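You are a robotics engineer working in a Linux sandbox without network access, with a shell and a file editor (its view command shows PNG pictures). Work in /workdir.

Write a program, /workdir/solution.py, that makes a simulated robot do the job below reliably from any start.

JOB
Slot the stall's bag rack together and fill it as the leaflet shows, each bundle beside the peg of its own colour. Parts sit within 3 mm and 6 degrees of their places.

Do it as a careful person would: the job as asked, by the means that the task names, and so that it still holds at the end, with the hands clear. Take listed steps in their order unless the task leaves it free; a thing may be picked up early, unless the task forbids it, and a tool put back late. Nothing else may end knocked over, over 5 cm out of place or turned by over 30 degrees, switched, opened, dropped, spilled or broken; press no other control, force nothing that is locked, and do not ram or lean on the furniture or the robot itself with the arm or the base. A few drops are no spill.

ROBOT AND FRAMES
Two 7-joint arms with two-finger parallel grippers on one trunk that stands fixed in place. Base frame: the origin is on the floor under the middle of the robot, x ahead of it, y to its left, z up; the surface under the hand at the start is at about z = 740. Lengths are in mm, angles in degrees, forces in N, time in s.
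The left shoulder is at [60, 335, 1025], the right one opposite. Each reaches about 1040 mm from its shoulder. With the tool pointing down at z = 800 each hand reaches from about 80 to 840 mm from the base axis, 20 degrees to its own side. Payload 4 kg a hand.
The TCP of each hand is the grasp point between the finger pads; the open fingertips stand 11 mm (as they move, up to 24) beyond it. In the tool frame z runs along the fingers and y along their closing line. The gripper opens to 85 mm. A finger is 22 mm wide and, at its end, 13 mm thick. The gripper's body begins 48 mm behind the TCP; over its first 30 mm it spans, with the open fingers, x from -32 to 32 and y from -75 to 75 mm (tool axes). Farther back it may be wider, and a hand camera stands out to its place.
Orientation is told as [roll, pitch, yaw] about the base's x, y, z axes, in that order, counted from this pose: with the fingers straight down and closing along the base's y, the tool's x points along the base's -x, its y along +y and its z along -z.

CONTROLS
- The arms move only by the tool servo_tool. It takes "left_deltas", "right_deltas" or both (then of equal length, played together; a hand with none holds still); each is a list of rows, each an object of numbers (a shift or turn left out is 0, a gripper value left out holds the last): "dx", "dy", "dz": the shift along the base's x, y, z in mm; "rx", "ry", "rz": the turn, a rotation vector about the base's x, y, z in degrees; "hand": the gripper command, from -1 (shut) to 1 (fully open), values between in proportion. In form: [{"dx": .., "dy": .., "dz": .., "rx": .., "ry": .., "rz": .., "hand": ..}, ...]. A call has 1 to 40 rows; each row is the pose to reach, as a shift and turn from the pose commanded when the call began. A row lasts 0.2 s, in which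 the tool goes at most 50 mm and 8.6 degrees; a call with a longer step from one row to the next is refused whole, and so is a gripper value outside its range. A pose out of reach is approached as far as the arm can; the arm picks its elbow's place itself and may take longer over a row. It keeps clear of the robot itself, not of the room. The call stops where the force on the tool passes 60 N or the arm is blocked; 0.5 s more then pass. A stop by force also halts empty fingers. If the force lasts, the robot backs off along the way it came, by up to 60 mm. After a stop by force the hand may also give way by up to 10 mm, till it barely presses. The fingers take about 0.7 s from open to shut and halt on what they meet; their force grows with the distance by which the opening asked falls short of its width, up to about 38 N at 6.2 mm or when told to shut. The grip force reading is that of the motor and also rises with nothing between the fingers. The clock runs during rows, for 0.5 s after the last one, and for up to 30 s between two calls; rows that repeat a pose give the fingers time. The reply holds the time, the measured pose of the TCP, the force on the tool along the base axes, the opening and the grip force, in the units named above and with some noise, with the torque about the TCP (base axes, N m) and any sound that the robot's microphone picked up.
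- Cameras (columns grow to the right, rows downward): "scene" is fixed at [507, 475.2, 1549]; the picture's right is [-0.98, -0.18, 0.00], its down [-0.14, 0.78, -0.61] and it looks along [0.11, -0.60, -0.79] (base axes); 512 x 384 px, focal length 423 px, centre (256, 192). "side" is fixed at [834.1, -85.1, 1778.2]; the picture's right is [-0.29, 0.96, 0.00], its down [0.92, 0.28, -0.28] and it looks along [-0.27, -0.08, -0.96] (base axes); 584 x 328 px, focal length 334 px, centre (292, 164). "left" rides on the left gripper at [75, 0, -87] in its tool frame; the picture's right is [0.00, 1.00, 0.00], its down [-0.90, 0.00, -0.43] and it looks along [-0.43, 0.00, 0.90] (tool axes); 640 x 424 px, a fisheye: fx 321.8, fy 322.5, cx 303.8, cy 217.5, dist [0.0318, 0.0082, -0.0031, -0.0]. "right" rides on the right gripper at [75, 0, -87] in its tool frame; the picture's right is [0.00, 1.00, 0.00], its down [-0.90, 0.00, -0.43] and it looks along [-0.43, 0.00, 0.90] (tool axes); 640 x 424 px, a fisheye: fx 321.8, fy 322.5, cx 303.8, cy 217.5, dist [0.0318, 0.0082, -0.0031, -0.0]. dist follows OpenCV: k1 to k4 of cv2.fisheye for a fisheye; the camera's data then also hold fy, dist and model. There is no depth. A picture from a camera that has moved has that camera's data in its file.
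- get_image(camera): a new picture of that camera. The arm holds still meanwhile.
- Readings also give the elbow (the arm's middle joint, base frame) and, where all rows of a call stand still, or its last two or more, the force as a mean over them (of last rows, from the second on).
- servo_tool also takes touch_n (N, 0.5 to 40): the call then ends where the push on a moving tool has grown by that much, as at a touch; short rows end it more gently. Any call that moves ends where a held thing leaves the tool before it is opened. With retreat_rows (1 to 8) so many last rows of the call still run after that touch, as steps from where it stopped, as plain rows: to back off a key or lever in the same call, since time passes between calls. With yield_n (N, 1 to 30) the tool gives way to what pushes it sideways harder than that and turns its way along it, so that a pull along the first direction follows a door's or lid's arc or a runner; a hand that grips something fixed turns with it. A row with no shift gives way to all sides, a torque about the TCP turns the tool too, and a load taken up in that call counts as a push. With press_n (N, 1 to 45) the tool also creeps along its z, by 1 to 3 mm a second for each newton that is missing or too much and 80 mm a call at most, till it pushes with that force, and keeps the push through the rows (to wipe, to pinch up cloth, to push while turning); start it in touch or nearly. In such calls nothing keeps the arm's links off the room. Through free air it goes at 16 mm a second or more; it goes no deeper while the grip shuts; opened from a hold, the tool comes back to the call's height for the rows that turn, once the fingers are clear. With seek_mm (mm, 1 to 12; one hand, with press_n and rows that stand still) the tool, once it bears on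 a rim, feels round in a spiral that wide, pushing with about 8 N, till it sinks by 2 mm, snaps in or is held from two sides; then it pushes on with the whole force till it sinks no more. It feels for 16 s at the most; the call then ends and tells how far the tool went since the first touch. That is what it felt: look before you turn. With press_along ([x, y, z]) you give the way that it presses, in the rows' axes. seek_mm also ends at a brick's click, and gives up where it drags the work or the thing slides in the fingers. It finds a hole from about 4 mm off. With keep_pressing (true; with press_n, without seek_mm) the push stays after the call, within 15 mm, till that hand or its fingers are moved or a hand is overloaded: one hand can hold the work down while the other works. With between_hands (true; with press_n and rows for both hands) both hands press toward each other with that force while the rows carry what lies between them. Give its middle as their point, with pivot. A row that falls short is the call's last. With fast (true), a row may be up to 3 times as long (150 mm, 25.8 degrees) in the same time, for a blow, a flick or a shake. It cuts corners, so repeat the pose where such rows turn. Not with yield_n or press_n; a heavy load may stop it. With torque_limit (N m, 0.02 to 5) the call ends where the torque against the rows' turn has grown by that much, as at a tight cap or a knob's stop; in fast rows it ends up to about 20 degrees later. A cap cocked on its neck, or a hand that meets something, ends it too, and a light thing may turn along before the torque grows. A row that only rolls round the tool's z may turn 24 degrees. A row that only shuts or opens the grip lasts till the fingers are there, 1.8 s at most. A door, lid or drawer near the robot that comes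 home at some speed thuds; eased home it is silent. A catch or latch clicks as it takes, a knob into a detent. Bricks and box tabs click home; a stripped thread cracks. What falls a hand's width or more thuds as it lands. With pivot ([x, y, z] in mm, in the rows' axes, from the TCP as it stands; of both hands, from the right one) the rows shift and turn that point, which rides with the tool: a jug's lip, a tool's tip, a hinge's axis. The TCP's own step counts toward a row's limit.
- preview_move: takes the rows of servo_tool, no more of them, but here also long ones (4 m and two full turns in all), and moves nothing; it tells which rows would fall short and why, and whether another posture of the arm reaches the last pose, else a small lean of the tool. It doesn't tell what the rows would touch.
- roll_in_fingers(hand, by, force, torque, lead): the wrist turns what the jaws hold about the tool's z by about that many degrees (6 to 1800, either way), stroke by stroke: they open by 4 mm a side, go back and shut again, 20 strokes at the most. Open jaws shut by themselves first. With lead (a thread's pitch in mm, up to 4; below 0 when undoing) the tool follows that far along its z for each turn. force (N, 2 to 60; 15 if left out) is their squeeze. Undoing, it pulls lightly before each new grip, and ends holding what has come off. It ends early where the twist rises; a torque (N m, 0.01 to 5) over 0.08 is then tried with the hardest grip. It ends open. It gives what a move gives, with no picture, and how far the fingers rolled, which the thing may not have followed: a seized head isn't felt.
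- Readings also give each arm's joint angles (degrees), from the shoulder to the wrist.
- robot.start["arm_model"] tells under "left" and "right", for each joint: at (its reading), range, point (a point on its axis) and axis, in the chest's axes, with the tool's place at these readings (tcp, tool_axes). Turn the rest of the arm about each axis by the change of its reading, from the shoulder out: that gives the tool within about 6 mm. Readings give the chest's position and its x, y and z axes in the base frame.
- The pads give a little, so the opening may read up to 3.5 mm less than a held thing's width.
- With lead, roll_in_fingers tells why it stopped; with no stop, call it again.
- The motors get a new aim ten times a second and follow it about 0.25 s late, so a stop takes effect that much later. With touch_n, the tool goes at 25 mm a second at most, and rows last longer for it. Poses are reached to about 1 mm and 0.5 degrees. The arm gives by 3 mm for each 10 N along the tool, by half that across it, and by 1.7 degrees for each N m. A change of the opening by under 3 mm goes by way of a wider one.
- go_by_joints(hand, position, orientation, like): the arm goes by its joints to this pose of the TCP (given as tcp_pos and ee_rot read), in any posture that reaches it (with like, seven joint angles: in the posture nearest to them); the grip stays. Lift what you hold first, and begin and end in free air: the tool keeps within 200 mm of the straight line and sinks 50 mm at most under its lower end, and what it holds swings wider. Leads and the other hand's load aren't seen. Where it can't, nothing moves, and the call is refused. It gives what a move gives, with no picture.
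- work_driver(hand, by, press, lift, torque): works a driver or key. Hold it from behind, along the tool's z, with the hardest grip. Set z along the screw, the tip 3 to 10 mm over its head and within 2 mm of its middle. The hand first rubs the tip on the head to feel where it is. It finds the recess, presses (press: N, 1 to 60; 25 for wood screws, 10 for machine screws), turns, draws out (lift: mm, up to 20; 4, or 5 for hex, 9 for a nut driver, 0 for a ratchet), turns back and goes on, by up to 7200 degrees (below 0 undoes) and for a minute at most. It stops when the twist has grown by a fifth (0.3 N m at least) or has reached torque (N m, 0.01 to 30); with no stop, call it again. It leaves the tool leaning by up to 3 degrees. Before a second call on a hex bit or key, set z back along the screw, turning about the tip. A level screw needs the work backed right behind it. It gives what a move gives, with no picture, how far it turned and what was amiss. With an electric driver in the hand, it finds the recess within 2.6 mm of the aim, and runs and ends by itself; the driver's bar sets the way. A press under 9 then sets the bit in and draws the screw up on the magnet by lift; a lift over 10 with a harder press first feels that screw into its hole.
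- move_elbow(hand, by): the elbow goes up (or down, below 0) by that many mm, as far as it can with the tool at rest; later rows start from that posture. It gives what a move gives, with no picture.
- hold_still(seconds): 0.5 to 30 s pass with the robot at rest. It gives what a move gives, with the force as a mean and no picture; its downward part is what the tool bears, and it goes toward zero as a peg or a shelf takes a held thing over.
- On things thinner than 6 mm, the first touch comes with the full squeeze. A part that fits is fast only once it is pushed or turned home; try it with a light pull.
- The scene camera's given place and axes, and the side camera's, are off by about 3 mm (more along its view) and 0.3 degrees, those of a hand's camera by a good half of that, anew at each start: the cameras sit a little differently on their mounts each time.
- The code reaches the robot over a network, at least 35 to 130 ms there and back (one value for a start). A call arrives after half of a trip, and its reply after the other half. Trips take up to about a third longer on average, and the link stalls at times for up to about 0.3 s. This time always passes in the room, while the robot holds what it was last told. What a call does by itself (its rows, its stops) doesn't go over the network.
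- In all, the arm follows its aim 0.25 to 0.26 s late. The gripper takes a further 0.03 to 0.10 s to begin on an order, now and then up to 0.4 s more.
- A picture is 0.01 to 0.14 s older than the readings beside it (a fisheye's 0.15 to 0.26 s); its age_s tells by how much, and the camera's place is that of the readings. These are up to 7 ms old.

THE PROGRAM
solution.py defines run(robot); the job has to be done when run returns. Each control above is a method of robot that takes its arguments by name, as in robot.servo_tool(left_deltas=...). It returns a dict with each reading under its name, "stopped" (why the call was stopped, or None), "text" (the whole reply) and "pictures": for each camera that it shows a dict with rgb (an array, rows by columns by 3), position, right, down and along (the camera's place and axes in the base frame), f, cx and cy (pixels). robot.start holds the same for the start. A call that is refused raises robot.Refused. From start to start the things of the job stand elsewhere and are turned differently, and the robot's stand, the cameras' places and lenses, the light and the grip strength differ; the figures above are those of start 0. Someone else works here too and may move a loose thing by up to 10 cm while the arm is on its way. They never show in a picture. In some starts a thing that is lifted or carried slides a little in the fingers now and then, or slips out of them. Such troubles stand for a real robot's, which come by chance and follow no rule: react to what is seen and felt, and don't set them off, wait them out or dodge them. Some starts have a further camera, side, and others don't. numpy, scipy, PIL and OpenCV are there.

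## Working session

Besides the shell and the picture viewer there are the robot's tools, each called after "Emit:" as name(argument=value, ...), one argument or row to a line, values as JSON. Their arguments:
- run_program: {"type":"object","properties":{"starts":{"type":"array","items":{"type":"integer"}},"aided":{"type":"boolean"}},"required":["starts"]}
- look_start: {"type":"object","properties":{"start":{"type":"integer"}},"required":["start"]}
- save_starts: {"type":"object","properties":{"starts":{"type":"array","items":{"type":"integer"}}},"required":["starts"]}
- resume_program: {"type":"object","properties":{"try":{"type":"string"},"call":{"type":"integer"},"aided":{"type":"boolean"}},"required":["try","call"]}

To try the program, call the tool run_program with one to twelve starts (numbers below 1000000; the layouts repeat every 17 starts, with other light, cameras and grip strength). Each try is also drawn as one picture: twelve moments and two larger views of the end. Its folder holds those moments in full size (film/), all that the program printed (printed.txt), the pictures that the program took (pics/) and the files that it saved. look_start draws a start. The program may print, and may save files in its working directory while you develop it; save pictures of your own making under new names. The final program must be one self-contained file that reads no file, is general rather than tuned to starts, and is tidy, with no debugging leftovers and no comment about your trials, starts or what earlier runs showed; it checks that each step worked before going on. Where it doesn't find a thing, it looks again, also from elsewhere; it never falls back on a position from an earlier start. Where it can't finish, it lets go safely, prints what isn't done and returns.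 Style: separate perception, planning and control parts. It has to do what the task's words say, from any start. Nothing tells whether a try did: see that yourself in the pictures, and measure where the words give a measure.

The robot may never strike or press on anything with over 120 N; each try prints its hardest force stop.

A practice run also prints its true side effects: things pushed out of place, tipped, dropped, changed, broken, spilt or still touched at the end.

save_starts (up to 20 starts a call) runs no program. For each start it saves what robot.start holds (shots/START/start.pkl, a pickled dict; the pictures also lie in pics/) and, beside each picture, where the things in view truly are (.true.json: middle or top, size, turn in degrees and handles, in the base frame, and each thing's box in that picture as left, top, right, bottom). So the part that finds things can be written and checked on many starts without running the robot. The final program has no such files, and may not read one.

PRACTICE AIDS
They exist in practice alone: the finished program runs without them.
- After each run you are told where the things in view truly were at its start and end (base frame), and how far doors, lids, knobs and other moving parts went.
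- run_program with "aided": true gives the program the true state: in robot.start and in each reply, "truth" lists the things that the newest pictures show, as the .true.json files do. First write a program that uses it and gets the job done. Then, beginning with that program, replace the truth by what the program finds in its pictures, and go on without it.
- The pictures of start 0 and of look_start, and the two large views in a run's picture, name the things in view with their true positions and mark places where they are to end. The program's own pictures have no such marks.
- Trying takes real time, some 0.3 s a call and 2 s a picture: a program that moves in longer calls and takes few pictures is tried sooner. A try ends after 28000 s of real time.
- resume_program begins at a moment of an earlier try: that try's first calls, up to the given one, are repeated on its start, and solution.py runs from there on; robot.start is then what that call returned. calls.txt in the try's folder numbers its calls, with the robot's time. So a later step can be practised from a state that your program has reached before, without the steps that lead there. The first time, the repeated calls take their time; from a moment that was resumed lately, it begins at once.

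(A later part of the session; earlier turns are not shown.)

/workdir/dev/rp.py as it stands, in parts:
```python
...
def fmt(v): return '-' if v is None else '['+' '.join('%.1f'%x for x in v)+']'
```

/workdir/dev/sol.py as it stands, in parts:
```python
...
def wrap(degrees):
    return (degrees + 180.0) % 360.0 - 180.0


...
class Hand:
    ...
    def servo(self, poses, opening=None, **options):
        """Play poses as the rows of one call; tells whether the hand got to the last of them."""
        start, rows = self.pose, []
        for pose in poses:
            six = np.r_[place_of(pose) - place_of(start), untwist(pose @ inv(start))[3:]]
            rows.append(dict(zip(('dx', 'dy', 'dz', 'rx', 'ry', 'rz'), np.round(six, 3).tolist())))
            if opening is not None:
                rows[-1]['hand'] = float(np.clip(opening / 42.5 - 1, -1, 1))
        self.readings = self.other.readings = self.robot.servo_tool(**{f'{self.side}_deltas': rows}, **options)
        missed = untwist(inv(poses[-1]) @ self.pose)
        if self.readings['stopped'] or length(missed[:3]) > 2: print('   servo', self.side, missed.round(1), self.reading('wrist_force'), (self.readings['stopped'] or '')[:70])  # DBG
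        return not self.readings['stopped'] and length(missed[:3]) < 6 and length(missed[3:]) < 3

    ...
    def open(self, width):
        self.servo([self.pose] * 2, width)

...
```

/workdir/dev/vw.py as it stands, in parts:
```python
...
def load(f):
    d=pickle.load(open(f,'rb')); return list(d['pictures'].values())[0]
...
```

```bash
cd /workdir/dev; cat build.py wrap.py rp.py mkset.py g6.py d.sh dbg.py f4.py f3.py; ls ../runs; ls /tmp/set_*
```

```text
import glob,sys
src=''.join(open(f).read() for f in sorted(glob.glob('/workdir/src/*.py')))
extra=''.join(open(f).read() for f in sys.argv[1:])
open('/workdir/solution.py','w').write(src.rstrip('\n')+'\n'+extra)
open('/workdir/dev/sol.py','w').write(src)


import pickle, traceback, time
np.set_printoptions(precision=2, suppress=True, linewidth=200)
_run = run
class Recorder:
    def __init__(s, robot):
        s._r = robot; s.start = robot.start; s.Refused = robot.Refused; s.log = [('start', {}, s._slim(robot.start))]; s.n = 0
    def _slim(s, rep):
        rep = dict(rep)
        if rep.get('pictures'):
            rep['pictures'] = {k: dict(p, rgb=cv2.imencode('.png', np.asarray(p['rgb'], np.uint8), [cv2.IMWRITE_PNG_COMPRESSION, 1])[1]) for k, p in rep['pictures'].items()}
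        return rep
    def __getattr__(s, name):
        def call(**kw):
            rep = getattr(s._r, name)(**kw)
            s.log.append((name, kw, s._slim(rep)))
            return rep
        return call
def run(robot):
    import builtins
    rec = Recorder(robot); out = open('dbg.txt', 'w')
    def pr(*a, **k):
        builtins.print('[%d]' % (len(rec.log) - 1), *a, file=out, flush=True)
        if not str(a[0]).startswith(('  ', 'MOVE', 'missing')): builtins.print(*a)
    globals()['print'] = pr
    t0 = time.time()
    try:
        _run(rec)
    except Exception:
        pr('CRASH', traceback.format_exc()[-900:])
    finally:
        pr('real', round(time.time() - t0), 'cpu', round(time.process_time()), 'calls', len(rec.log))
        pickle.dump(rec.log, open('log.pkl', 'wb'))
from dbg import *
def loadlog(run):
    f=sorted(glob.glob(f'/workdir/runs/{run}*/log.pkl'))[-1] if not run.startswith('/') else run
    log=pickle.load(open(f,'rb'))
    for _,_,rep in log:
        for p in (rep.get('pictures') or {}).values(): p['rgb']=cv2.imdecode(p['rgb'],1)
    return log
class End(Exception): pass
class Replay:
    class Refused(Exception): pass
    def __init__(s,log,stop=None,strict=True): s.log=log; s.start=log[0][2]; s.i=0; s.stop=stop or len(log)-1; s.strict=strict
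    def __getattr__(s,name):
        def call(**kw):
            if s.i>=s.stop: raise End
            s.i+=1; n,k,rep=s.log[s.i]
            if n!=name or set(k)!=set(kw) or (name=='get_image' and k!=kw): raise End(f'diverged at {s.i}: {n} {list(k)} vs {name} {list(kw)}')
            return rep
        return call
def replay(run,stop=None,quiet=True):
    """job state just before call stop+1"""
    import builtins
    r=Replay(loadlog(run),stop); job=Job(r)
    sol.print=(lambda *a,**k:None) if quiet else (lambda *a,**k:builtins.print('[%d]'%r.i,*a))
    try: job.do()
    except End as e:
        if e.args: print(e)
    except Setback as e: print('Setback',e)
    sol.print=builtins.print
    return job,r
def calls(run,stop=None):
    """replay and collect every match_part call: (index, part, pose, shots, slack, blockers, span, match, kind, truth)"""
    import builtins,inspect
    r=Replay(loadlog(run),stop); job=Job(r); out=[]; orig=Observer.match_part
    def mp(self,part,pose,shots,slack,blockers,span=0.0):
        m=orig(self,part,pose,shots,slack,blockers,span)
        tr=[t for k in (r.i-1,r.i) for t in (r.log[k][2].get('truth') or [])] if r.log[r.i-1][0]=='get_image' else r.log[r.i][2].get('truth')
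        out.append(dict(i=r.i,part=copy.copy(part),pose=pose,shots=shots,slack=slack,blockers=blockers,span=span,match=m,kind=inspect.stack()[1].function,truth=tr,look=self.scene.lookalikes(part) if part.shape is PEG else None,hands={h.side:h.pose for h in (job.left,job.right)},rack=self.scene.frames['rack']))
        return m
    Observer.match_part=mp; sol.print=lambda *a,**k:None
    try: job.do()
    except (End,Setback) as e: print('end',r.i,e)
    Observer.match_part=orig; sol.print=builtins.print
    for c in out:
        c['shape']=c['part'].shape.name; c['colour']=c['part'].colour; del c['part']
    return out
SHAPES={s.name:s for s in (SIDE,WALL,SIGN,POST,BUNDLE,PEG)}
def show(c,poses=None,half=110,k=2,gamma=.8):
    ims=[]; shp=SHAPES[c['shape']]
    poses=poses or [c['match'].pose if c['match'] else c['pose']]
    for sh in c['shots']:
        u,v=sh.project(place_of(poses[0]))[0]; H,W=sh.rgb.shape[:2]; u=np.clip(u,half,W-half); v=np.clip(v,half,H-half)
        im=draw(sh,[(shp,p,col) for p,col in zip(poses,((0,255,255),(255,0,255)))],k=k,blockers=c['blockers'],crop=(u-half,u+half,v-half,v+half),gamma=gamma)
        im=cv2.resize(im,(int(2*half*k),)*2); cv2.putText(im,f"{c['i']} {c['kind']}",(5,18),0,.6,(255,255,0),2); ims.append(im)
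    return ims
NAMES={'side':'slotted side','wall':'cross wall','sign':'stall sign','post':'sign post','peg':'marker peg','bundle':'bag bundle'}
def dataset(*runs):
    for run in runs:
        for c in pickle.load(open(f'/tmp/set_{run}.pkl','rb')):
            c['run']=run; c['get']=lambda c=c:[Shot(s['pic'],s['boxes'],s['pose']) for s in c['shots']]
            ts=[t for t in c['truth'] or [] if NAMES[c['shape']] in t['name'] and (c['shape'] not in('peg','bundle') or c['colour'] in t['name'])]
            c['t']=min(ts,key=lambda t:length(t['centre']-place_of(c['pose'])),default=None)
            yield c
def terr(c,pose):
    t=c['t']
    if t is None or pose is None: return None
    ctr=apply(pose,[0,0,-7]) if c['shape']=='peg' else place_of(pose)
    return np.r_[(ctr-t['centre'])@pose[:3,:3],angle(pose[:3,2],Z)-t['tilt']]
def fmt(v): return '-' if v is None else '['+' '.join('%.1f'%x for x in v)+']'
from rp import *
for run in sys.argv[1:]:
    C=calls(run)
    for c in C:
        c['shots']=[dict(pic=dict(rgb=s.rgb.astype(np.uint8),f=s.focal[0],fy=s.focal[1],cx=s.centre[0],cy=s.centre[1],dist=s.fisheye,model='fisheye'),pose=s.pose,boxes=s.robot_boxes) for s in c['shots']]
    pickle.dump(C,open(f'/tmp/set_{run}.pkl','wb'))
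from rp import *
class S:
    def lookalikes(s,p): return s.l
for c in dataset('009_start0','009_start5'):
    if c['shape']=='peg' or c['kind']!='confirm': continue
    shp=SHAPES[c['shape']]; o=Observer(S()); shots=c['get']()
    m=o.match_part(Part(shp,c['colour']),c['pose'],shots,c['slack'],c['blockers'],c['span'])
    print(c['i'],c['shape'],'prior',fmt(terr(c,c['pose'])),'old',fmt(terr(c,c['match'].pose)),'new',fmt(terr(c,m and m.pose)),m and round(m.support,2))
#!/bin/bash
# d.sh run from to  : compact debug lines
sed -e 's/array(//g; s/\])/]/g; s/  */ /g; s/\[ /[/g; s/ \]/]/g; s/\. /.0 /g; s/ ,/,/g; s/-0\.0/0/g; s/\b0\.0/0/g; s/the commanded pose.*//' /workdir/runs/$1*/dbg.txt | awk -F'[][]' -v a=${2:-0} -v b=${3:-99999} '$2>=a && $2<=b' | cut -c1-${W:-170}
import sys; sys.path.insert(0,'/workdir/dev')
from sol import *
import sol, pickle, json, glob, time
from vw import grid, save, load
np.set_printoptions(precision=2,suppress=True,linewidth=200)
def draw(shot,items,k=2,blockers=Boxes(),crop=None,gamma=1):
    im=cv2.resize((255*(shot.rgb/255)**gamma).astype(np.uint8),None,fx=k,fy=k,interpolation=cv2.INTER_CUBIC)
    for it in items:
        shape,pose=it[:2]; col=it[2] if len(it)>2 else (0,255,255)
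        l=edges_in_sight(shape,pose,shot,blockers)
        if not len(l): continue
        p,n,_=shot.edge_normals(apply(pose,l[:,:3]),l[:,3:]@pose[:3,:3].T)
        for a,b in zip((p+.5)*k-.5,n):
            t=np.array([b[1],-b[0]])*1.5
            cv2.line(im,tuple(((a-t)*16).astype(int)),tuple(((a+t)*16).astype(int)),col,1,cv2.LINE_AA,4)
    if crop: im=im[int(crop[2]*k):int(crop[3]*k),int(crop[0]*k):int(crop[1]*k)]
    return im
def start(s): return pickle.load(open(f'/workdir/shots/{s}/start.pkl','rb'))
def truth(s):
    T={}
    for f in sorted(glob.glob(f'/workdir/shots/{s}/pics/*.true.json')):
        for t in json.load(open(f))['things']: T[(t['name'],tuple(t['centre']))]=t
    return list(T.values())
from f3 import *
if __name__=='__main__':
  for s in map(int,sys.argv[1:]):
    sc,arms=scene_of(s); pl=Planner(sc,arms); t0=time.time(); out=[]; n=0
    nm=lambda m:(m.part.colour[0]+m.part.shape.name[0] if m.part.shape in (PEG,BUNDLE) else m.part.shape.name)+':'+desc(sc,m)
    while sc.due() and n<40:
        m=pl.next_move(); n+=1
        if m is None:
            p=sc.due()[0]; out.append('NONE '+str(p)); p.place=p.seat=sc.open_seats(p)[0]; continue
        final=any(distance(sc.pose(seat), sc.pose(m.target)) < 1 for seat in seats_for(m.part))
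        if not final or m.cost>(24 if m.part.shape is BUNDLE else 12): out.append(nm(m)+(str(place_of(m.target.local)[:2].round()) if m.target.frame=='table' else ''))
        m.part.place=Place(m.target.frame,m.put.local,m.target.depth)
        if final: m.part.seat=m.part.place
    print('==',s,'n',n,'t',round(time.time()-t0),' | '.join(out))
from sv import *
SH={'side':SIDE,'wall':WALL,'sign':SIGN}
def scene_of(s):
    L=pickle.load(open(f'lay{s}.pkl','rb')); sc=Scene()
    sc.frames.update(rack=L['rack'],bar=L['bar'],leaflet=L['leaf'])
    P=np.array([place_of(p) for n,p in L['PL']]); sc.frames['stand']=level((P[:,0].max()+P[:,0].min())/2,np.median(P[:,1]),740,90)
    sc.slots=[apply(inv(sc.frames['stand']),p)[1] for p in P]
    for n,shp in SH.items():
        for part,p in zip(sc.all(shp),[p for k,p in L['PL'] if k==n]): part.place=sc.place_at(shp,p)
    for part,p in zip(sc.all(POST),L['posts']): part.place=sc.place_at(POST,p)
    for part in sc.all(PEG): part.place=sc.place_at(PEG,L['pegs'][part.colour])
    for part in sc.all(BUNDLE): part.place=sc.place_at(BUNDLE,L['B'][part.colour])
    if 'table' not in L:
        first,fixed,shots,log=survey(s); L['table']=table_map(first+fixed+shots,sc.boxes()); pickle.dump(L,open(f'lay{s}.pkl','wb'))
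    sc.table=L['table']
    am=eval(open('arm_model0.txt').read())
    return sc,[Arm(k,am[k],np.array([0,0,1025.])) for k in('left','right')]
def desc(sc,m):
    g=m.grasp; pk=sc.frames[m.part.place.frame]@m.pick.local if m.part.place else None
    return '%s>%s c%.0f x%.0f t%.0f o%.0f d%.0f'%(m.arm.side[0],m.target.frame,m.cost,apply(g,[0,0,12])[0],np.degrees(np.arctan2(-g[0,2]-g[1,2],-g[2,2])),m.pick.opening,m.put.drop)
if __name__=='__main__':
  ims=[]
  for s in map(int,sys.argv[1:]):
    sc,arms=scene_of(s); pl=Planner(sc,arms); t0=time.time(); print('==',s)
    for peg in sc.all(PEG):
        if sc.pose(peg.place)[2,2]<.9 or peg.place.frame!='bar':
            ch=pl.to_seat(peg); print('  early',peg,round(angle(sc.pose(peg.place)[:3,2],Z)),ch and [desc(sc,m) for m in ch])
            if ch and len(ch)>1: peg.place=ch[-2].target
    for shp in (SIDE,WALL,PEG,POST,SIGN,BUNDLE):
        todo=sc.all(shp); out=[]
        while todo:
            part=todo.pop(0); ch=pl.to_seat(part)
            out.append((part.colour[0]+':' if shp in (PEG,BUNDLE) else '')+(' '.join(desc(sc,m) for m in ch) if ch else 'NONE'))
            part.place=part.seat=ch[-1].target if ch else sc.open_seats(part)[0]
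        print('  ',shp.name,' | '.join(out))
    print('   t',round(time.time()-t0))
002_start0
003_start0
004_start0
005_start1
005_start2
006_start0
006_start3
006_start4
006_start5
006_start6
006_start7
006_start8
006_start9
007_start10
007_start11
007_start12
007_start13
007_start14
007_start15
007_start16
008_start0
009_start0
009_start12
009_start5
/tmp/set_009_start0.pkl
/tmp/set_009_start12.pkl
/tmp/set_009_start5.pkl
```

```bash
cd /workdir/dev; ./d.sh 009_start0 | cut -c1-170 | head -220
```

```text
[1] servo left [-2.3 1.0 -0.1 0.2 -0.4 0.1] [-0.6 0.4 -0.6] 
[3] servo left [2.7 -1.7 1.1 0.1 0.6 -0.2] [-0.3 -0.4 0.5] 
[5] servo left [-1.4 -1.5 -0.8 -0.3 -0.1 0.1] [-0.5 0.2 -0.2] 
[11] servo right [-2.0 0.3 -0.5 -0.2 0.2 0.] [0.3 -1.0 -0.3] 
[13] servo right [1.8 -0.9 0.4 0 -0.2 0.] [1.1 0.1 0.9] 
[22] missing [] ['table', 'rack', 'leaflet', 'bar', 'stand']
[22] MOVE side right rack 3 drop 0 t 46.8
[23] servo left [-0.7 -1.0 1.7 0.2 0 -0.] [0.8 0.1 0.4] 
[26] confirm side (0.94, 133, [-1.7, -0.9, 0, -0.8, 0.1, 0.2])
[28] at [0.3 0.2 1.9]
[30] servo right [0.5 1.8 -1.0 0.1 0.2 -0.] [0.6 0.3 0.6] 
[32] servo left [0 2.7 -0.9 -0.1 -0.1 -0.1] [0.8 -0.2 0.5] 
[34] register [(0.95, 107, [-1.0, -0.5, 1.1, 0.2, 0.1, -0.1]), (0.95, 127, [0, 0.7, 0.2, 0, 0, -0.3])]
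[34] in hand side (0.68, 194, [1.1, 0.2, -2.2, 0.1, -0.3, 0.1])
[34] error [-0.3 0.3 2.9 0.2 0.8 -0.1]
[35] above [1.2 0.1 20.1] [-0.1 0.3 -0.1]
[37] servo right [-2.5 0.4 -8.0 -0.1 -0.6 0.1] [0.1 0.1 -0.7] stopped in row 8 (right hand): the force on the tool changed by as muc
[37] short 5.4 [-0.6 -0.2 5.4]
[38] servo right [2.8 -0.8 4.8 -0.8 1.6 0.4] [-0.1 0.1 0.5] stopped in row 3 (right hand): it sank and bears again, or is held fro
[38] sought -0.1 [0.3 0.6 -0.1]
[39] pressed -0.3 [0.4 0.7 -0.3]
[41] servo right [3.0 0.7 11.8 0 0 -0.] [0 0.2 0.] 
[43] register [(0.92, 106, [1.4, -0.3, -0.7, 0.2, 0, 0.1]), (0.92, 79, [0.8, 1.0, 0, 0, 0, -0.1])]
[43] verify 0.69 244 [-0.5 -0.4 -0.3 -0.5 -0.2 -0.1]
[43] MOVE side left rack 0 drop 0 t 118.4
[44] servo left [0.8 -1.7 -1.0 0 -0.1 0.3] [-0.2 0.7 0.8] 
[45] confirm side (0.84, 125, [0.1, 0.1, 0, -0.9, 0, -0.3])
[47] at [-1.2 -1.2 -1.]
[49] servo left [1.7 1.6 0.5 0 0 -0.] [0 -0.6 -0.3] 
[54] register [(0.91, 137, [0.2, -0.1, 0, 0, -0.1, 0.]), (0.95, 154, [1.8, 0.7, 1.0, 0.1, -0.2, 0.1])]
[54] in hand side (0.61, 191, [-0.5, -0.2, 1.6, 0, 0.2, -0.1])
[54] error [-0.6 -0.2 -0.6 0 0 -0.2]
[55] servo left [0.3 2.0 -0.3 0 0 0.3] [0.2 -1.3 -1.4] 
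[55] above [0.3 -2.0 21.3] [0 0 0.3]
[57] servo left [0.6 -1.0 -15.3 -0.6 0.8 0.] [0.1 -2.5 -0.5] stopped in row 6 (left hand): the force on the tool changed by as much
[57] short 12.3 [1.3 1.1 12.3]
[58] servo left [-1.7 1.2 11.4 2.0 -2.3 0.] [-0.2 0.3 0.9] stopped in row 3 (left hand): it sank and bears again, or is held from
[58] sought 0.9 [-0.3 -0.2 0.9]
[59] pressed 0.7 [0.1 -0.7 0.7]
[61] servo left [-1.2 0.8 10.5 0 0.1 -0.] [0.1 -0.4 -0.3] 
[63] register [(0.85, 150, [0.9, -0.8, 0.8, 0, -0.1, 0.]), (0.95, 128, [1.4, 0.5, 1.1, 0, -0.1, 0.1])]
[63] verify 0.74 207 [-0.1 -0.6 -0.3 -0.8 0.1 0.1]
[63] MOVE wall right rack 2 drop 0 t 161.9
[66] confirm wall (0.86, 105, [3.1, -0.5, 0, -0.8, 0, 0.2])
[69] confirm wall (0.84, 64, [-3.0, -0.7, 0.1, 0.8, 0, -0.1])
[71] servo right [1.4 -1.3 -1.4 0 0 0.] [-0.2 -0.4 -0.3] 
[72] servo right [-0.8 -0.9 2.0 0 -0.1 0.] [-0.2 0.2 0.3] 
[72] at [0.9 1.2 -1.8]
[75] servo right [-3.1 -0.9 -0.6 0 0.1 0.] [-0.1 -0.4 -0.2] 
[79] register [(0.84, 308, [0.4, -0.2, 1.0, -0.3, -0.2, 0.2]), (0.82, 278, [0.9, -1.0, 0.9, 0, -0.2, -0.3])]
[79] in hand wall (0.76, 139, [-1.3, -0.1, 2.5, 0.1, 0.1, 0.])
[79] error [-1.5 1.2 -2.7 -0.1 -0.2 0.2]
[80] above [1.0 -0.8 59.8] [0 0.2 0.2]
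[82] servo right [-2.4 -0.2 -23.8 0.3 0.1 -0.2] [0.1 -2.4 -0.7] stopped in row 17 (right hand): the force on the tool changed by as mu
[82] short 20.8 [-1.0 -2.2 20.8]
[83] servo right [6.7 -0.5 9.3 -0.1 -2.8 0.1] [0 -0.5 0.8] stopped in row 3 (right hand): it sank and bears again, or is held fro
[83] sought 10.5 [-0.4 -7.1 10.5]
[84] servo right [-2.9 -0.2 -13.1 0 0 -0.1] [-0.4 -0.1 0.8] stopped in row 4 (right hand): the force on the tool changed by as muc
[84] short 10.4 [-0.2 -7.2 10.4]
[85] servo right [1.9 1.8 -0.5 0.7 -0.1 0.6] [1.0 0.7 0.7] stopped in row 3 (right hand): it sank and bears again, or is held fro
[85] sought 10.5 [-2.0 -9.2 10.5]
[88] register [(0.9, 305, [1.9, -1.3, 2.4, -0.2, -0.1, -0.3]), (0.8, 276, [1.5, -2.3, 0.9, 0.1, -0.2, -0.7])]
[88] in hand wall (0.7, 142, [0.2, 0, 2.0, 0.1, -3.6, -0.])
[88] error [-2.7 0.9 -1.2 -0.2 3.4 -0.3]
[91] register [(0.85, 310, [0.3, -0.6, 1.2, -0.2, 0, -0.]), (0.8, 276, [-0.3, -1.0, 1.0, 0.1, -0.2, -0.4])]
[91] in hand wall (0.78, 139, [0., -0., 0., 0., -0., -0.])
[91] error [-0.6 0.5 0.1 0.1 0.1 -0.3]
[92] above [1.0 -1.0 61.] [0.3 -0.1 0.2]
[94] servo right [-0.9 -0.1 -3.5 0.1 -0.3 -0.] [1.0 -0.9 4.2] 
[94] short 0.6 [0.1 -0.4 0.6]
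[95] pressed 0.6 [0.3 -0.4 0.6]
[97] servo right [-0.6 0.3 11.0 0.1 -0.1 -0.] [0.3 -0.9 0.5] 
[99] register [(0.84, 252, [-1.1, 0.7, 2.1, -0.1, 0, -0.1]), (0.8, 196, [-0.6, -1.0, 1.0, 0, -0.2, -0.4])]
[99] verify 0.69 155 [0.2 0.9 0.9 0.4 0 -0.]
[99] MOVE wall right rack 2 drop 0 t 235.9
[103] confirm wall (0.93, 80, [-4.1, 0.1, 0.1, 0.4, 0, -0.])
[104] servo right [-1.6 -1.1 -1.3 0.1 0 -0.] [0.2 -0.3 0.2] 
[105] servo right [1.7 0.4 1.1 0 -0.1 -0.] [-0.7 1.1 0.4] 
[106] confirm wall (0.9, 61, [0.9, 0, 0.1, -0.3, 0.1, 0.1])
[108] at [0.5 0 -0.2]
[115] register [(0.84, 350, [-1.6, 0.1, 0.6, 0.2, 0, 0.]), (0.72, 299, [-1.0, 0, -0.8, 0.1, -0.2, -0.])]
[115] in hand wall (0.8, 127, [0.1, -0.1, -0.2, 0, 0.4, 0.])
[115] error [-2.6 1.1 2.0 0.1 -0.2 0.3]
[116] above [0.4 0.6 60.6] [0.1 0.2 -0.2]
[118] servo right [-0.6 -0.5 -3.3 -0.1 0.3 0.1] [-1.3 -0.6 3.2] 
[118] short 0.4 [0.6 -0.2 0.4]
[119] pressed 0.3 [0.8 -0.2 0.3]
[121] servo right [0.9 0.2 11.3 -0.2 0.1 0.1] [-0.6 0.8 0.9] 
[123] register [(0.7, 272, [1.5, 1.6, 0.9, 0, 0.3, 0.]), (0.72, 272, [1.2, 0.1, -0.5, 0, 0.1, -0.2])]
[123] verify 0.81 124 [-0.4 0.1 1.3 0.2 0.1 0.1]
[123] MOVE wall right rack 2 drop 0 t 285.9
[127] confirm wall (0.84, 104, [3.4, 0.6, 0, 1.1, 0, 0.])
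[130] confirm wall (0.89, 87, [-3.4, -0.2, 0.1, 0.8, 0, 0.2])
[132] at [-0.8 -0.6 0.4]
[137] servo left [-2.4 -1.5 -0.7 0 0 0.] [-0.1 0.8 -0.6] 
[140] register [(0.78, 371, [0.8, 1.0, 1.3, -0.1, 0.2, 0.]), (0.71, 272, [1.1, 0.9, 0.5, 0, 0, -0.1])]
[140] in hand wall (0.77, 151, [-0.3, -0.1, 0.1, 0, 0.2, 0.1])
[140] error [1.0 2.2 0.4 -0.3 -0.1 -0.3]
[141] above [0.6 0.7 61.7] [0.1 0.2 0.]
[143] servo right [-1.0 -0.1 -3.4 0 0.1 -0.2] [-1.1 0.8 5.6] 
[143] short 0.6 [0.4 -0.3 0.6]
[144] pressed 0.6 [0.7 -0.3 0.6]
[146] servo right [2.3 -0.4 11.1 0 0 0.] [-0.4 0.5 -0.3] 
[148] register [(0.68, 311, [-0.1, 1.2, 0.4, 0, 0.2, -0.1]), (0.67, 341, [0.5, 0.1, 0.4, 0.1, 0, -0.1])]
[148] verify 0.78 160 [-0.7 -0.3 0.9 -0.1 0 0.2]
[148] MOVE wall right rack 3 drop 0 t 341.5
[151] servo right [0.7 1.7 0.9 0.1 -0.4 0.1] [-1.5 -0.2 0.4] 
[152] servo right [-1.7 -0.2 -1.6 -0.3 0.1 -0.1] [0.5 0.2 -0.5] 
[153] confirm wall (0.93, 80, [-0.2, -0.3, 0.1, 0.2, 0, 0.])
[156] confirm wall (0.9, 63, [0, 0.9, 0, 0, 0, 0.])
[158] at [0.4 0.2 0.5]
[161] servo right [-1.9 -1.8 0 0 -0.1 0.3] [1.0 -0.1 -1.2] 
[162] servo right [-1.1 1.3 1.2 -0.4 -0.1 -0.3] [-1.2 -0.5 -0.3] 
[163] register [(0.76, 416, [1.1, 0.4, 0.9, 0.1, 0.2, 0.2])]
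[163] in hand wall (0.89, 37, [0.7, -0.1, -1.3, 0, 0.6, 0.])
[163] error [-0.9 -1.2 3.1 -0.3 -0.5 -0.3]
[164] servo right [1.8 1.6 -0.4 0.2 0.4 -0.2] [0.5 -0.2 0.] 
[164] above [1.6 1.8 61.1] [0.2 0.4 -0.2]
[165] servo right [-0.3 -2.0 0.7 0 -0.4 0.1] [1.0 0.2 -0.6] 
[166] servo right [-5.5 1.9 -28.7 -0.2 0.5 0.2] [0.3 0.2 0.6] stopped in row 14 (right hand): the force on the tool changed by as mu
[166] short 26.2 [-0.1 -0.4 26.2]
[167] servo right [7.5 -0.6 26.1 -0.1 -1.1 -0.1] [-0.7 -0.3 2.] stopped in row 3 (right hand): it sank and bears again, or is held fro
[167] sought -0.8 [-0.6 2.2 -0.8]
[168] pressed -0.7 [0.4 1.3 -0.7]
[170] servo right [2.9 -1.0 9.7 0 0 -0.] [0.6 0.4 1.1] 
[171] register [(0.88, 377, [-3.0, 0.2, 0.1, 0, 0.2, 0.])]
[171] verify 0.95 63 [0.1 -0.2 1.1 0 0.1 -0.]
[171] MOVE wall right rack 3 drop 0 t 398.3
[173] confirm wall (0.94, 72, [-5.7, 0.4, 0, 0.5, 0, 0.1])
[174] servo right [-0.1 2.1 -0.2 0.1 -0.2 0.1] [0.5 -0.1 -0.2] 
[176] confirm wall (0.91, 54, [-0.1, -0.7, 0, 0.4, 0, 0.2])
[178] at [0.1 0.2 -0.8]
[180] servo right [2.0 0.4 1.6 0 0 -0.1] [-0.4 0.3 0.1] 
[184] register [(0.87, 399, [-3.3, -0.1, 1.0, 0.2, 0.1, -0.2]), (0.81, 264, [-1.7, 1.3, -0.2, 0.1, -0.1, -0.2])]
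[184] in hand wall (0.83, 126, [-6.4, -0.2, 1.4, -0.1, -0.3, 0.1])
[184] error [2.2 0.8 -0.6 0.1 0.6 -0.2]
[185] above [-0.5 -0.4 61.1] [-0.1 -0.1 0.2]
[186] servo right [0.3 2.8 0.8 0.4 0.4 -0.2] [0.3 -0.9 -0.4] 
[187] servo right [0.3 -2.1 -4.2 -0.2 -0.4 0.] [-1.2 0.7 4.7] 
[187] short 1.2 [0.7 -0.1 1.2]
[188] pressed 1.1 [0.8 -0.2 1.1]
[190] servo right [-1.4 0.3 7.8 0 0 -0.] [0.9 0.7 -0.1] 
[192] register [(0.89, 323, [0.3, -0.3, 1.8, 0.1, 0.1, -0.]), (0.82, 226, [0.6, 1.3, 0, 0, 0, -0.1])]
[192] verify 0.87 117 [0.6 0.3 -0.9 0.1 0.1 0.2]
[192] MOVE orange peg right rack 4 drop 0 t 435.5
[193] servo right [1.7 0.5 2.1 -0.2 0.1 0.1] [1.2 -0.8 -0.5] 
[194] servo right [-2.2 2.3 -1.8 -0.2 0 -0.1] [-0.1 0.4 -0.1] 
[195] confirm orange peg (0.98, 84, [-2.4, -0.7, 0, 0, 0, 0.])
[198] confirm orange peg (0.97, 90, [2.2, -0.1, -0.1, 0, 0, 0.])
[201] at [0.4 -0.1 -1.3]
[203] servo right [1.6 1.0 -1.0 0 0 0.] [0.2 0.2 0.5] 
[205] servo right [2.2 0.1 -0.6 -0.1 -0.1 0.3] [-0.7 -0.4 -0.2] 
[208] register [(0.89, 293, [0.1, 1.3, 2.0, 0.1, 0, -0.1]), (0.82, 465, [1.6, 0.2, 1.3, 0, -0.2, 0.])]
[208] in hand orange peg None
[208] error [1.9 1.0 0.8 -0.1 0 0.2]
[209] servo right [-2.0 -0.1 0.6 0 -0.1 -0.3] [0 1.2 -0.2] 
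[209] above [-0.1 -1.9 20.1] [0 -0.1 -0.3]
[211] servo right [2.1 0.4 -14.5 -0.1 -0.1 0.] [0.1 -1.0 -0.3] stopped in row 5 (right hand): the force on the tool changed by as muc
[211] short 11.6 [0.3 1.2 11.6]
[212] servo right [-5.5 -2.9 12.8 -0.4 0.3 -0.1] [1.9 0 0.2] stopped in row 3 (right hand): it sank and bears again, or is held fro
[212] sought -1.9 [-2.7 -2.0 -1.9]
[213] pressed -2.1 [-2.5 -2.0 -2.1]
[215] servo right [-1.2 1.6 8.8 -0.1 0 0.] [-0.2 1.1 -0.6] 
[217] register [(0.85, 306, [1.6, -0.3, 0.8, 0.1, 0.1, -0.]), (0.8, 464, [1.2, -0.9, 1.3, 0.1, -0.1, 0.1])]
[217] verify 0.92 74 [1.6 -1.1 -2.3 0.2 -1.8 0.]
[217] MOVE red peg right rack 4 drop 0 t 484.9
[220] confirm red peg (0.98, 84, [0, -0.8, 0, 0, 0, 0.])
[223] confirm red peg (0.97, 88, [-0.1, -0.5, -0.1, 0, 0, -0.])
[224] servo right [0.6 0.7 -1.8 -0.1 -0.1 -0.1] [0.6 -0.1 0.1] 
[225] at [0.2 -0.5 -0.4]
[232] register [(0.86, 274, [0, -2.4, 1.8, 0.1, 0, -0.1]), (0.8, 512, [2.6, -1.2, 1.2, 0, 0, -0.])]
[232] in hand red peg (0.88, 125, [1.5, 0.2, -1.5, 0, -4.6, -0.])
[232] error [-0.6 -2.1 2.5 -0.2 4.5 -0.1]
[235] register [(0.87, 316, [1.4, 1.4, 1.8, 0, -0.1, 0.]), (0.83, 512, [2.7, 0.8, 1.3, 0, -0.1, -0.1])]
[235] in hand red peg (0.95, 147, [-0.5, -0.1, 0.1, 0, -0.7, 0.])
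[235] error [0.9 0 -0.4 0.2 0.7 -0.2]
[236] servo right [2.2 -1.0 0.6 -0.4 -0.2 0.4] [0.5 0.2 0.7] 
[236] above [-1.0 2.2 21.] [-0.4 -0.2 0.4]
[237] servo right [-1.9 -0.2 0.6 0.4 0.2 -0.1] [-0.4 0.3 0.9] 
[238] servo right [3.4 0.1 -10.1 0.1 0.1 -0.1] [-1.2 0.2 0.2] stopped in row 6 (right hand): the force on the tool changed by as muc
[238] short 7.7 [0 -1.1 7.7]
[239] servo right [-3.9 -0.4 10.4 -0.3 0 0.1] [-0.2 -1.1 0.7] stopped in row 3 (right hand): it sank and bears again, or is held fro
[239] sought -3.4 [-0.5 -2.1 -3.4]
[240] pressed -3.7 [-0.4 -1.9 -3.7]
[242] servo right [-3.2 2.5 10.3 0 0 -0.] [0.5 -0.3 -1.] 
[244] register [(0.84, 311, [-0.7, 0.8, 1.7, 0, 0.1, -0.1]), (0.83, 512, [1.0, -0.6, 1.2, 0, 0, -0.2])]
[244] verify 0.97 78 [0.7 0.3 -1.8 -0.3 -1.1 -0.]
[244] MOVE purple peg right rack 4 drop 0 t 533.9
[245] servo right [-1.3 -1.8 0.1 0.2 -0.1 -0.1] [-0.4 -0.4 -0.3] 
[246] confirm purple peg (0.98, 84, [-0.3, 0.7, 0, 0, 0, -0.])
[249] confirm purple peg (0.96, 87, [0.4, 0.6, -0.1, 0, 0, 0.])
[251] servo right [-1.9 -0.6 -0.5 -0.1 -0.2 0.2] [0.9 0.4 0.2] 
[252] at [1.4 -0.8 0.7]
[257] register [(0.86, 329, [-0.1, 0.1, 1.6, 0.3, 0, -0.]), (0.83, 512, [1.0, -0.6, 1.3, 0, 0, -0.2])]
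[257] in hand purple peg (0.94, 145, [2.2, -0.2, -1.8, 0, -3.2, 0.])
[257] error [-2.5 0.1 2.4 -0.3 3.2 -0.]
[260] register [(0.87, 343, [0.3, -0.2, 1.4, 0.1, 0.1, 0.1]), (0.84, 512, [1.2, -0.6, 1.3, 0, 0, -0.2])]
[260] in hand purple peg (0.96, 157, [0, -0.2, -0.5, 0, -1.5, 0.])
[260] error [-0.6 0.3 0.3 0.2 1.3 0.1]
[261] servo right [1.3 -0.7 1.7 0 -0.1 0.] [0.9 0.1 1.] 
[261] above [-0.7 1.7 19.7] [0 -0.1 0.]
[263] servo right [2.4 -0.4 -13.3 0.1 0 -0.] [-0.2 -0.1 -0.2] stopped in row 6 (right hand): the force on the tool changed by as muc
[263] short 10.5 [0.9 -1.0 10.5]
[264] servo right [-5.0 -1.0 11.4 -0.2 0.2 -0.1] [-0.6 0.8 1.6] stopped in row 3 (right hand): it sank and bears again, or is held fro
[264] sought -1.8 [-0.1 -3.0 -1.8]
[265] servo right [0.2 -0.3 2.6 -0.1 0 -0.1] [-4.7 -0.9 16.7] 
[265] pressed -4.3 [-0.4 -2.1 -4.3]
[267] servo right [-2.5 1.6 8.4 0 0 0.] [0.2 0.2 -0.4] 
[269] register [(0.88, 340, [-0.4, 0.3, 1.0, 0.2, 0.1, 0.]), (0.83, 512, [1.3, 0, 1.2, 0, -0.1, -0.])]
[269] verify 0.97 81 [1.1 -0.3 -1.9 0.1 -1.1 -0.]
[269] MOVE green peg right rack 4 drop 0 t 576.1
[271] servo right [1.4 1.4 -0.6 -0.4 0.3 -0.1] [0 0.3 0.6] 
[272] confirm green peg (0.98, 85, [0.1, -0.8, -0.1, 0, 0, 0.])
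[275] confirm green peg (0.96, 89, [0, 0.3, -0.1, 0, 0, 0.])
[278] at [-0.9 0.9 0.5]
[284] register [(0.87, 260, [-0.3, 0.2, 1.6, 0.2, 0, 0.]), (0.8, 512, [1.3, 0, 1.2, 0, -0.1, -0.])]
[284] in hand green peg (0.84, 103, [4.2, 0.1, -4.2, 0, -5.6, -0.])
[284] error [-3.4 -0.7 6.5 0 5.5 0.4]
[285] servo right [-0.8 -1.4 -1.5 0 -0.3 -0.2] [0.2 -0.4 0.3] 
[287] register [(0.86, 327, [0.7, -1.8, 2.0, 0.2, 0, 0.1]), (0.81, 512, [1.3, -0.8, 1.2, -0.1, 0, -0.2])]
```

```bash
cd /workdir/dev; ./d.sh 009_start0 300 | grep -v "servo\|register" | cut -c1-150; cat > /tmp/n.py <<'E'
from rp import *
for run in ('009_start0','009_start5'):
    log=pickle.load(open(glob.glob(f'/workdir/runs/{run}*/log.pkl')[0],'rb'))
    prev=None; D=[]; R=[]
    for n,k,rep in log:
        if n!='servo_tool': continue
        for s in ('left','right'):
            if prev is not None and f'{s}_deltas' not in k:
                D.append(np.subtract(rep[f'{s}_tcp_pos'],prev[f'{s}_tcp_pos'])); R.append(wrap(np.subtract(rep[f'{s}_ee_rot'],prev[f'{s}_ee_rot'])))
        prev=rep
    D=np.array(D);R=np.array(R); print(run,len(D),D.std(0)/1.414,np.median(abs(D),0),R.std(0)/1.414)
print(log[40][2]['text'])
E
python3 /tmp/n.py 2>&1 || (cp /tmp/n.py n.py; python3 n.py)
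```

```text
[301] confirm post (0.79, 56, [-1.5, 1.5, 0, 0.1, 0.2, -0.1])
[303] at [-0.3 -1.5 0.9]
[310] in hand post (0.7, 96, [0.2, -2.2, 2.6, -0.5, -0.1, 0.])
[310] error [0.6 -0.5 -1.2 0.3 0.1 -0.]
[311] above [1.3 0.2 21.3] [0.1 0.3 -0.]
[313] short 17.1 [-0.2 1.9 17.1]
[314] sought 16.3 [-1.4 1.8 16.3]
[317] in hand post (0.74, 98, [-0.2, 1.5, -1.8, 2.6, 0.2, 0.])
[317] error [-4.4 -3.6 8.8 -2.8 0.2 -1.]
[320] in hand post (0.71, 103, [-0.1, -0.2, -0.1, 0.2, 0, 0.])
[320] error [0 0.5 0.5 -0.1 0.1 0.2]
[321] above [0.7 1.2 18.9] [0 -0.2 -0.3]
[323] short 0.1 [0.2 0.6 0.1]
[324] pressed 0 [1.3 -0.8 0.]
[328] verify 0.71 108 [-0.5 0.1 0.1 -0.2 0.2 0.5]
[328] MOVE post right rack 0 drop 0 t 696.5
[330] confirm post (0.71, 56, [-2.0, 1.6, 0, 0.1, 0, 0.4])
[332] at [-0.3 1.1 0.4]
[338] in hand post (0.54, 116, [-0.3, -0.3, -2.9, -0.1, 4.2, 0.1])
[338] error [-1.0 -0.3 2.8 0.2 -4.1 0.1]
[341] in hand post (0.48, 113, [-1.5, 0, -1.7, 0, 3.7, -0.])
[341] error [0.6 -0.1 2.5 0.2 -3.6 -0.1]
[344] in hand post None
[344] error [0 0.3 0.2 0.1 -0.6 -0.1]
[345] above [-1.0 0.1 21.3] [-0.1 -0.3 -0.1]
[347] short 10.4 [0.7 0 10.4]
[348] sought 6.6 [2.2 -0.2 6.6]
[349] short 7.0 [3.0 -1.3 7.]
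[350] sought 7.7 [1.8 -1.3 7.7]
[353] in hand post (0.46, 109, [3.2, 0.1, -2.2, -0.2, 4.2, 0.])
[353] error [-2.1 0.5 7.8 0.6 -4.6 -0.7]
[356] in hand post (0.48, 113, [-8.1, 0, -0.1, -0.1, -0.3, -0.])
[356] error [8.2 0 0.1 -0.4 0.5 0.3]
[359] in hand post (0.44, 111, [-1.4, 0, -1.9, -0.1, 4.3, 0.])
[359] error [1.0 0.2 1.9 0.2 -4.2 -0.2]
[361] above [0.9 0.2 20.9] [0.2 -0.2 0.2]
[363] short 3.8 [-1.3 -0.5 3.8]
[364] sought -0.4 [-2.1 -1.1 -0.4]
[365] pressed -3.6 [-1.6 2.1 -3.6]
[369] Not done: the post is not where it was put
[369] real 846 cpu 74 calls 370
Traceback (most recent call last):
  File "/tmp/n.py", line 1, in <module>
    from rp import *
ModuleNotFoundError: No module named 'rp'
009_start0 259 [0.09 0.06 0.07] [0. 0. 0.] [0.02 0.02 0.03]
009_start5 79 [0.1  0.06 0.05] [0. 0. 0.] [0.03 0.02 0.02]
t: 109.4
left_tcp_pos: [433.2, -53.3, 847.4]
left_ee_rot: [0.1, -0.3, 179.7]
left_wrist_force: [-0.5, 0.3, 0.5]
left_mean force: [-0.03, 0.12, -0.12]
left_ft_torque: [-0.04, 0.0, -0.02]
left_width: 16.0
left_grip_force: 0.0
left_joint angles: [29.8, 45.3, -28.3, 82.9, 23.2, 57.7, -63.1]
left_elbow: [321.3, 187.9, 1324.4]
right_tcp_pos: [393.4, -231.1, 934.3]
right_ee_rot: [-28.8, -30.3, 147.8]
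right_wrist_force: [-0.2, -0.3, -0.3]
right_mean force: [0.11, -0.2, -0.06]
right_ft_torque: [0.02, -0.01, 0.01]
right_width: 85.3
right_grip_force: 0.1
right_joint angles: [-11.5, 24.8, 5.2, 114.3, -41.2, 68.7, 1.6]
right_elbow: [232.0, -372.4, 1408.6]
left joints allow a turn about the tool's z of: [270.0, -170.0]
chest position: [-0.2, 0.8, 1025.3]
chest axes: [[1.0, 0.0, 0.0], [0.0, 1.0, 0.0], [0.0, 0.0, 1.0]]
```

```bash
cd /workdir/dev; cat > n.py <<'E'
from rp import *
for run in ('009_start0',):
    log=pickle.load(open(glob.glob(f'/workdir/runs/{run}*/log.pkl')[0],'rb'))
    prev=log[0][2]
    for i,(n,k,rep) in enumerate(log):
        if n!='servo_tool': continue
        for s in ('left','right'):
            if f'{s}_deltas' in k and 20<i<130:
                r=k[f'{s}_deltas'][-1]; want=np.array([r['dx'],r['dy'],r['dz']]); got=np.subtract(rep[f'{s}_tcp_pos'],prev[f'{s}_tcp_pos'])
                print(i,s[0],len(k[f'{s}_deltas']),fmt(want),fmt(got-want),{a:b for a,b in k.items() if 'deltas' not in a} or '',r.get('hand',''),'STOP' if rep['stopped'] else '')
        prev=rep
E
python3 n.py | cut -c1-140
```

```text
21 r 8 [-179.3 0.0 0.6] [-1.2 0.2 0.7]  1.0 
23 l 13 [-148.5 300.9 39.6] [-1.0 0.7 -1.7]   
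24 r 20 [122.3 348.9 -80.7] [-0.5 0.3 0.4]  -0.2941176470588235 
25 r 9 [41.3 116.0 -27.3] [0.5 0.5 -1.0]  -0.2941176470588235 
27 r 3 [0.1 -2.1 -3.0] [-0.2 -0.6 -0.5]   
28 r 17 [0.2 0.6 -67.3] [0.3 0.2 1.9] {'touch_n': 6.0}  
29 r 2 [0.0 0.0 0.0] [0.7 -0.4 -1.0]  -1.0 
30 r 8 [-0.0 -0.0 24.0] [-1.8 -0.8 0.8] {'touch_n': 20.0}  
31 r 24 [-63.1 -306.4 7.5] [0.3 1.6 -0.1]   
32 l 16 [121.6 -495.2 -94.4] [1.9 -1.1 1.9]  1.0 
35 r 4 [-0.1 -0.3 -7.7] [1.2 0.1 -0.9] {'touch_n': 8.0}  
36 r 3 [-1.2 -0.1 -4.1] [-1.0 0.2 1.4] {'touch_n': 8.0}  
37 r 10 [-0.0 0.0 -20.4] [0.4 -0.4 8.4] {'touch_n': 8.0}  STOP
38 r 3 [0.0 0.0 0.0] [0.9 0.8 -5.5] {'press_n': 15.0, 'press_along': [0, 0, -1], 'seek_mm': 3.0}  STOP
39 r 3 [0.0 0.0 0.0] [0.1 0.1 -0.2] {'press_n': 18.0, 'press_along': [0, 0, -1]}  
40 r 2 [0.0 0.0 0.0] [0.4 0.2 -0.2]  -0.6235294117647059 
41 r 13 [-0.0 0.0 45.0] [-1.0 -0.9 -12.1] {'touch_n': 15.0}  
44 l 13 [147.6 183.1 -52.9] [-1.7 0.8 1.0]  -0.2941176470588235 
46 l 3 [1.3 -0.8 -3.0] [0.7 0.4 0.3]   
47 l 17 [-0.7 -0.4 -69.5] [-1.2 -1.2 -1.0] {'touch_n': 6.0}  
48 l 2 [0.0 0.0 0.0] [-0.1 0.0 -0.1]  -1.0 
49 l 8 [0.0 0.0 24.0] [1.6 1.7 -0.5] {'touch_n': 20.0}  
50 r 12 [-166.5 -248.1 182.0] [0.3 0.2 0.7]   
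51 l 22 [-108.2 -183.6 10.5] [-1.4 -0.6 -1.0]   
52 r 12 [58.8 264.0 -97.9] [0.2 0.5 1.6]  1.0 
55 l 5 [0.6 0.1 -11.6] [0.3 -2.0 0.3] {'touch_n': 8.0}  
56 l 4 [-0.3 2.0 -5.3] [0.6 0.2 1.5] {'touch_n': 8.0}  
57 l 10 [-0.0 0.0 -20.5] [0.7 0.9 15.3] {'touch_n': 8.0}  STOP
58 l 3 [0.0 0.0 0.0] [-1.6 -1.3 -11.4] {'press_n': 15.0, 'press_along': [0, 0, -1], 'seek_mm': 3.0}  STOP
59 l 3 [0.0 0.0 0.0] [0.4 -0.5 -0.2] {'press_n': 18.0, 'press_along': [0, 0, -1]}  
60 l 2 [0.0 0.0 0.0] [0.6 -1.4 -0.1]  -0.6235294117647059 
61 l 13 [0.0 0.0 45.0] [-1.5 -0.5 -10.5] {'touch_n': 15.0}  
64 l 19 [-160.4 497.9 183.6] [-0.2 1.0 -1.2]   
65 r 12 [130.6 295.0 -51.6] [0.7 0.3 -1.3]  -0.2941176470588235 
67 r 3 [-0.5 2.9 -3.0] [0.2 1.3 0.5]   
68 r 11 [-0.2 -1.3 -36.6] [0.1 -0.3 -0.2] {'touch_n': 6.0}  
70 r 3 [1.0 -2.7 -3.0] [-1.3 -0.3 -0.2]   
71 r 10 [1.3 0.3 -31.5] [1.3 -1.6 1.1] {'touch_n': 6.0}  
72 r 3 [-1.3 1.6 -1.1] [0.9 1.2 -1.8] {'touch_n': 6.0}  
73 r 2 [0.0 0.0 0.0] [-1.3 -0.6 -0.4]  -1.0 
74 r 8 [0.0 0.0 24.0] [-0.7 -0.8 0.5] {'touch_n': 20.0}  
75 r 15 [43.6 -247.4 64.9] [0.9 2.9 1.1]   
76 l 21 [62.9 -343.4 -22.2] [1.2 -1.4 -0.7]  1.0 
77 l 12 [28.0 -157.9 -9.6] [-0.4 0.5 1.5]  1.0 
80 r 6 [-1.2 -1.6 -13.8] [1.0 -0.8 -1.2] {'touch_n': 8.0}  
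81 r 3 [-1.0 0.8 -3.8] [-1.3 -0.3 1.1] {'touch_n': 8.0}  
82 r 24 [0.0 0.0 -60.1] [0.3 -1.9 23.8] {'touch_n': 8.0}  STOP
83 r 3 [0.0 0.0 0.0] [0.6 -4.9 -10.3] {'press_n': 15.0, 'press_along': [0, 0, -1], 'seek_mm': 3.0}  STOP
84 r 8 [0.0 -0.0 -13.5] [0.2 -0.1 13.4] {'touch_n': 8.0}  STOP
85 r 3 [0.0 0.0 0.0] [-1.8 -2.0 0.1] {'press_n': 15.0, 'press_along': [0, 0, -1], 'seek_mm': 3.0}  STOP
86 r 16 [2.0 9.2 61.5] [-0.3 0.1 0.9] {'touch_n': 25.0}  
89 r 4 [-1.1 -1.1 -0.1] [-0.0 0.2 -1.3]   
92 r 5 [-0.6 -0.6 -10.8] [1.0 -1.0 0.0] {'touch_n': 8.0}  
93 r 4 [-1.0 1.0 -5.0] [-0.0 -0.9 -0.4] {'touch_n': 8.0}  
94 r 23 [0.0 0.0 -58.6] [0.1 0.5 3.6] {'touch_n': 8.0}  
95 r 3 [0.0 0.0 0.0] [0.2 0.0 0.0] {'press_n': 18.0, 'press_along': [0, 0, -1]}  
96 r 2 [0.0 0.0 0.0] [-0.2 0.0 -0.1]  -0.6235294117647059 
97 r 13 [0.0 0.0 45.0] [-0.3 1.9 -10.9] {'touch_n': 15.0}  
100 l 21 [-62.4 342.2 21.9] [-1.6 -0.3 -0.6]   
101 l 12 [-27.4 159.0 10.7] [0.4 0.6 -0.6]   
102 r 14 [-81.4 248.9 27.5] [-0.7 -0.8 -1.1]  -0.2941176470588235 
104 r 3 [0.8 -3.2 -3.0] [1.1 1.3 1.5]   
105 r 11 [-1.1 -1.3 -37.9] [-0.4 -1.5 -1.4] {'touch_n': 6.0}  
107 r 3 [0.3 2.4 -3.0] [-0.2 0.9 0.7]   
108 r 10 [0.2 -0.9 -31.2] [0.5 -0.0 -0.2] {'touch_n': 6.0}  
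109 r 2 [0.0 0.0 0.0] [0.1 0.0 0.2]  -1.0 
110 r 8 [0.0 -0.0 24.0] [-0.2 -0.9 0.2] {'touch_n': 20.0}  
111 r 24 [25.1 -150.5 90.0] [-0.6 0.9 0.9]   
112 r 11 [9.0 -51.1 -27.8] [-0.8 -0.5 -1.4]   
113 l 15 [32.7 -458.6 -57.0] [0.9 0.7 -0.6]  1.0 
116 r 4 [1.0 2.7 -9.1] [0.4 0.6 -0.4] {'touch_n': 8.0}  
117 r 3 [-0.4 -0.6 -4.6] [1.1 -0.2 -0.5] {'touch_n': 8.0}  
118 r 23 [0.0 0.0 -58.5] [-0.5 0.0 3.4] {'touch_n': 8.0}  
119 r 3 [0.0 0.0 0.0] [0.2 0.0 -0.1] {'press_n': 18.0, 'press_along': [0, 0, -1]}  
120 r 2 [0.0 0.0 0.0] [0.0 -0.1 0.0]  -0.6235294117647059 
121 r 13 [0.0 0.0 45.0] [0.3 -1.1 -11.3] {'touch_n': 15.0}  
124 l 15 [-34.3 457.4 57.9] [-0.7 -1.0 -0.2]   
125 r 22 [-56.5 151.2 30.0] [0.4 0.7 -0.3]  -0.2941176470588235 
126 r 11 [-19.3 49.7 -4.2] [-0.9 0.5 -0.1]  -0.2941176470588235 
128 r 3 [0.9 2.9 -3.0] [1.5 -0.5 -0.2]   
129 r 11 [-1.5 0.5 -37.3] [-0.5 0.3 -0.2] {'touch_n': 6.0}  
```

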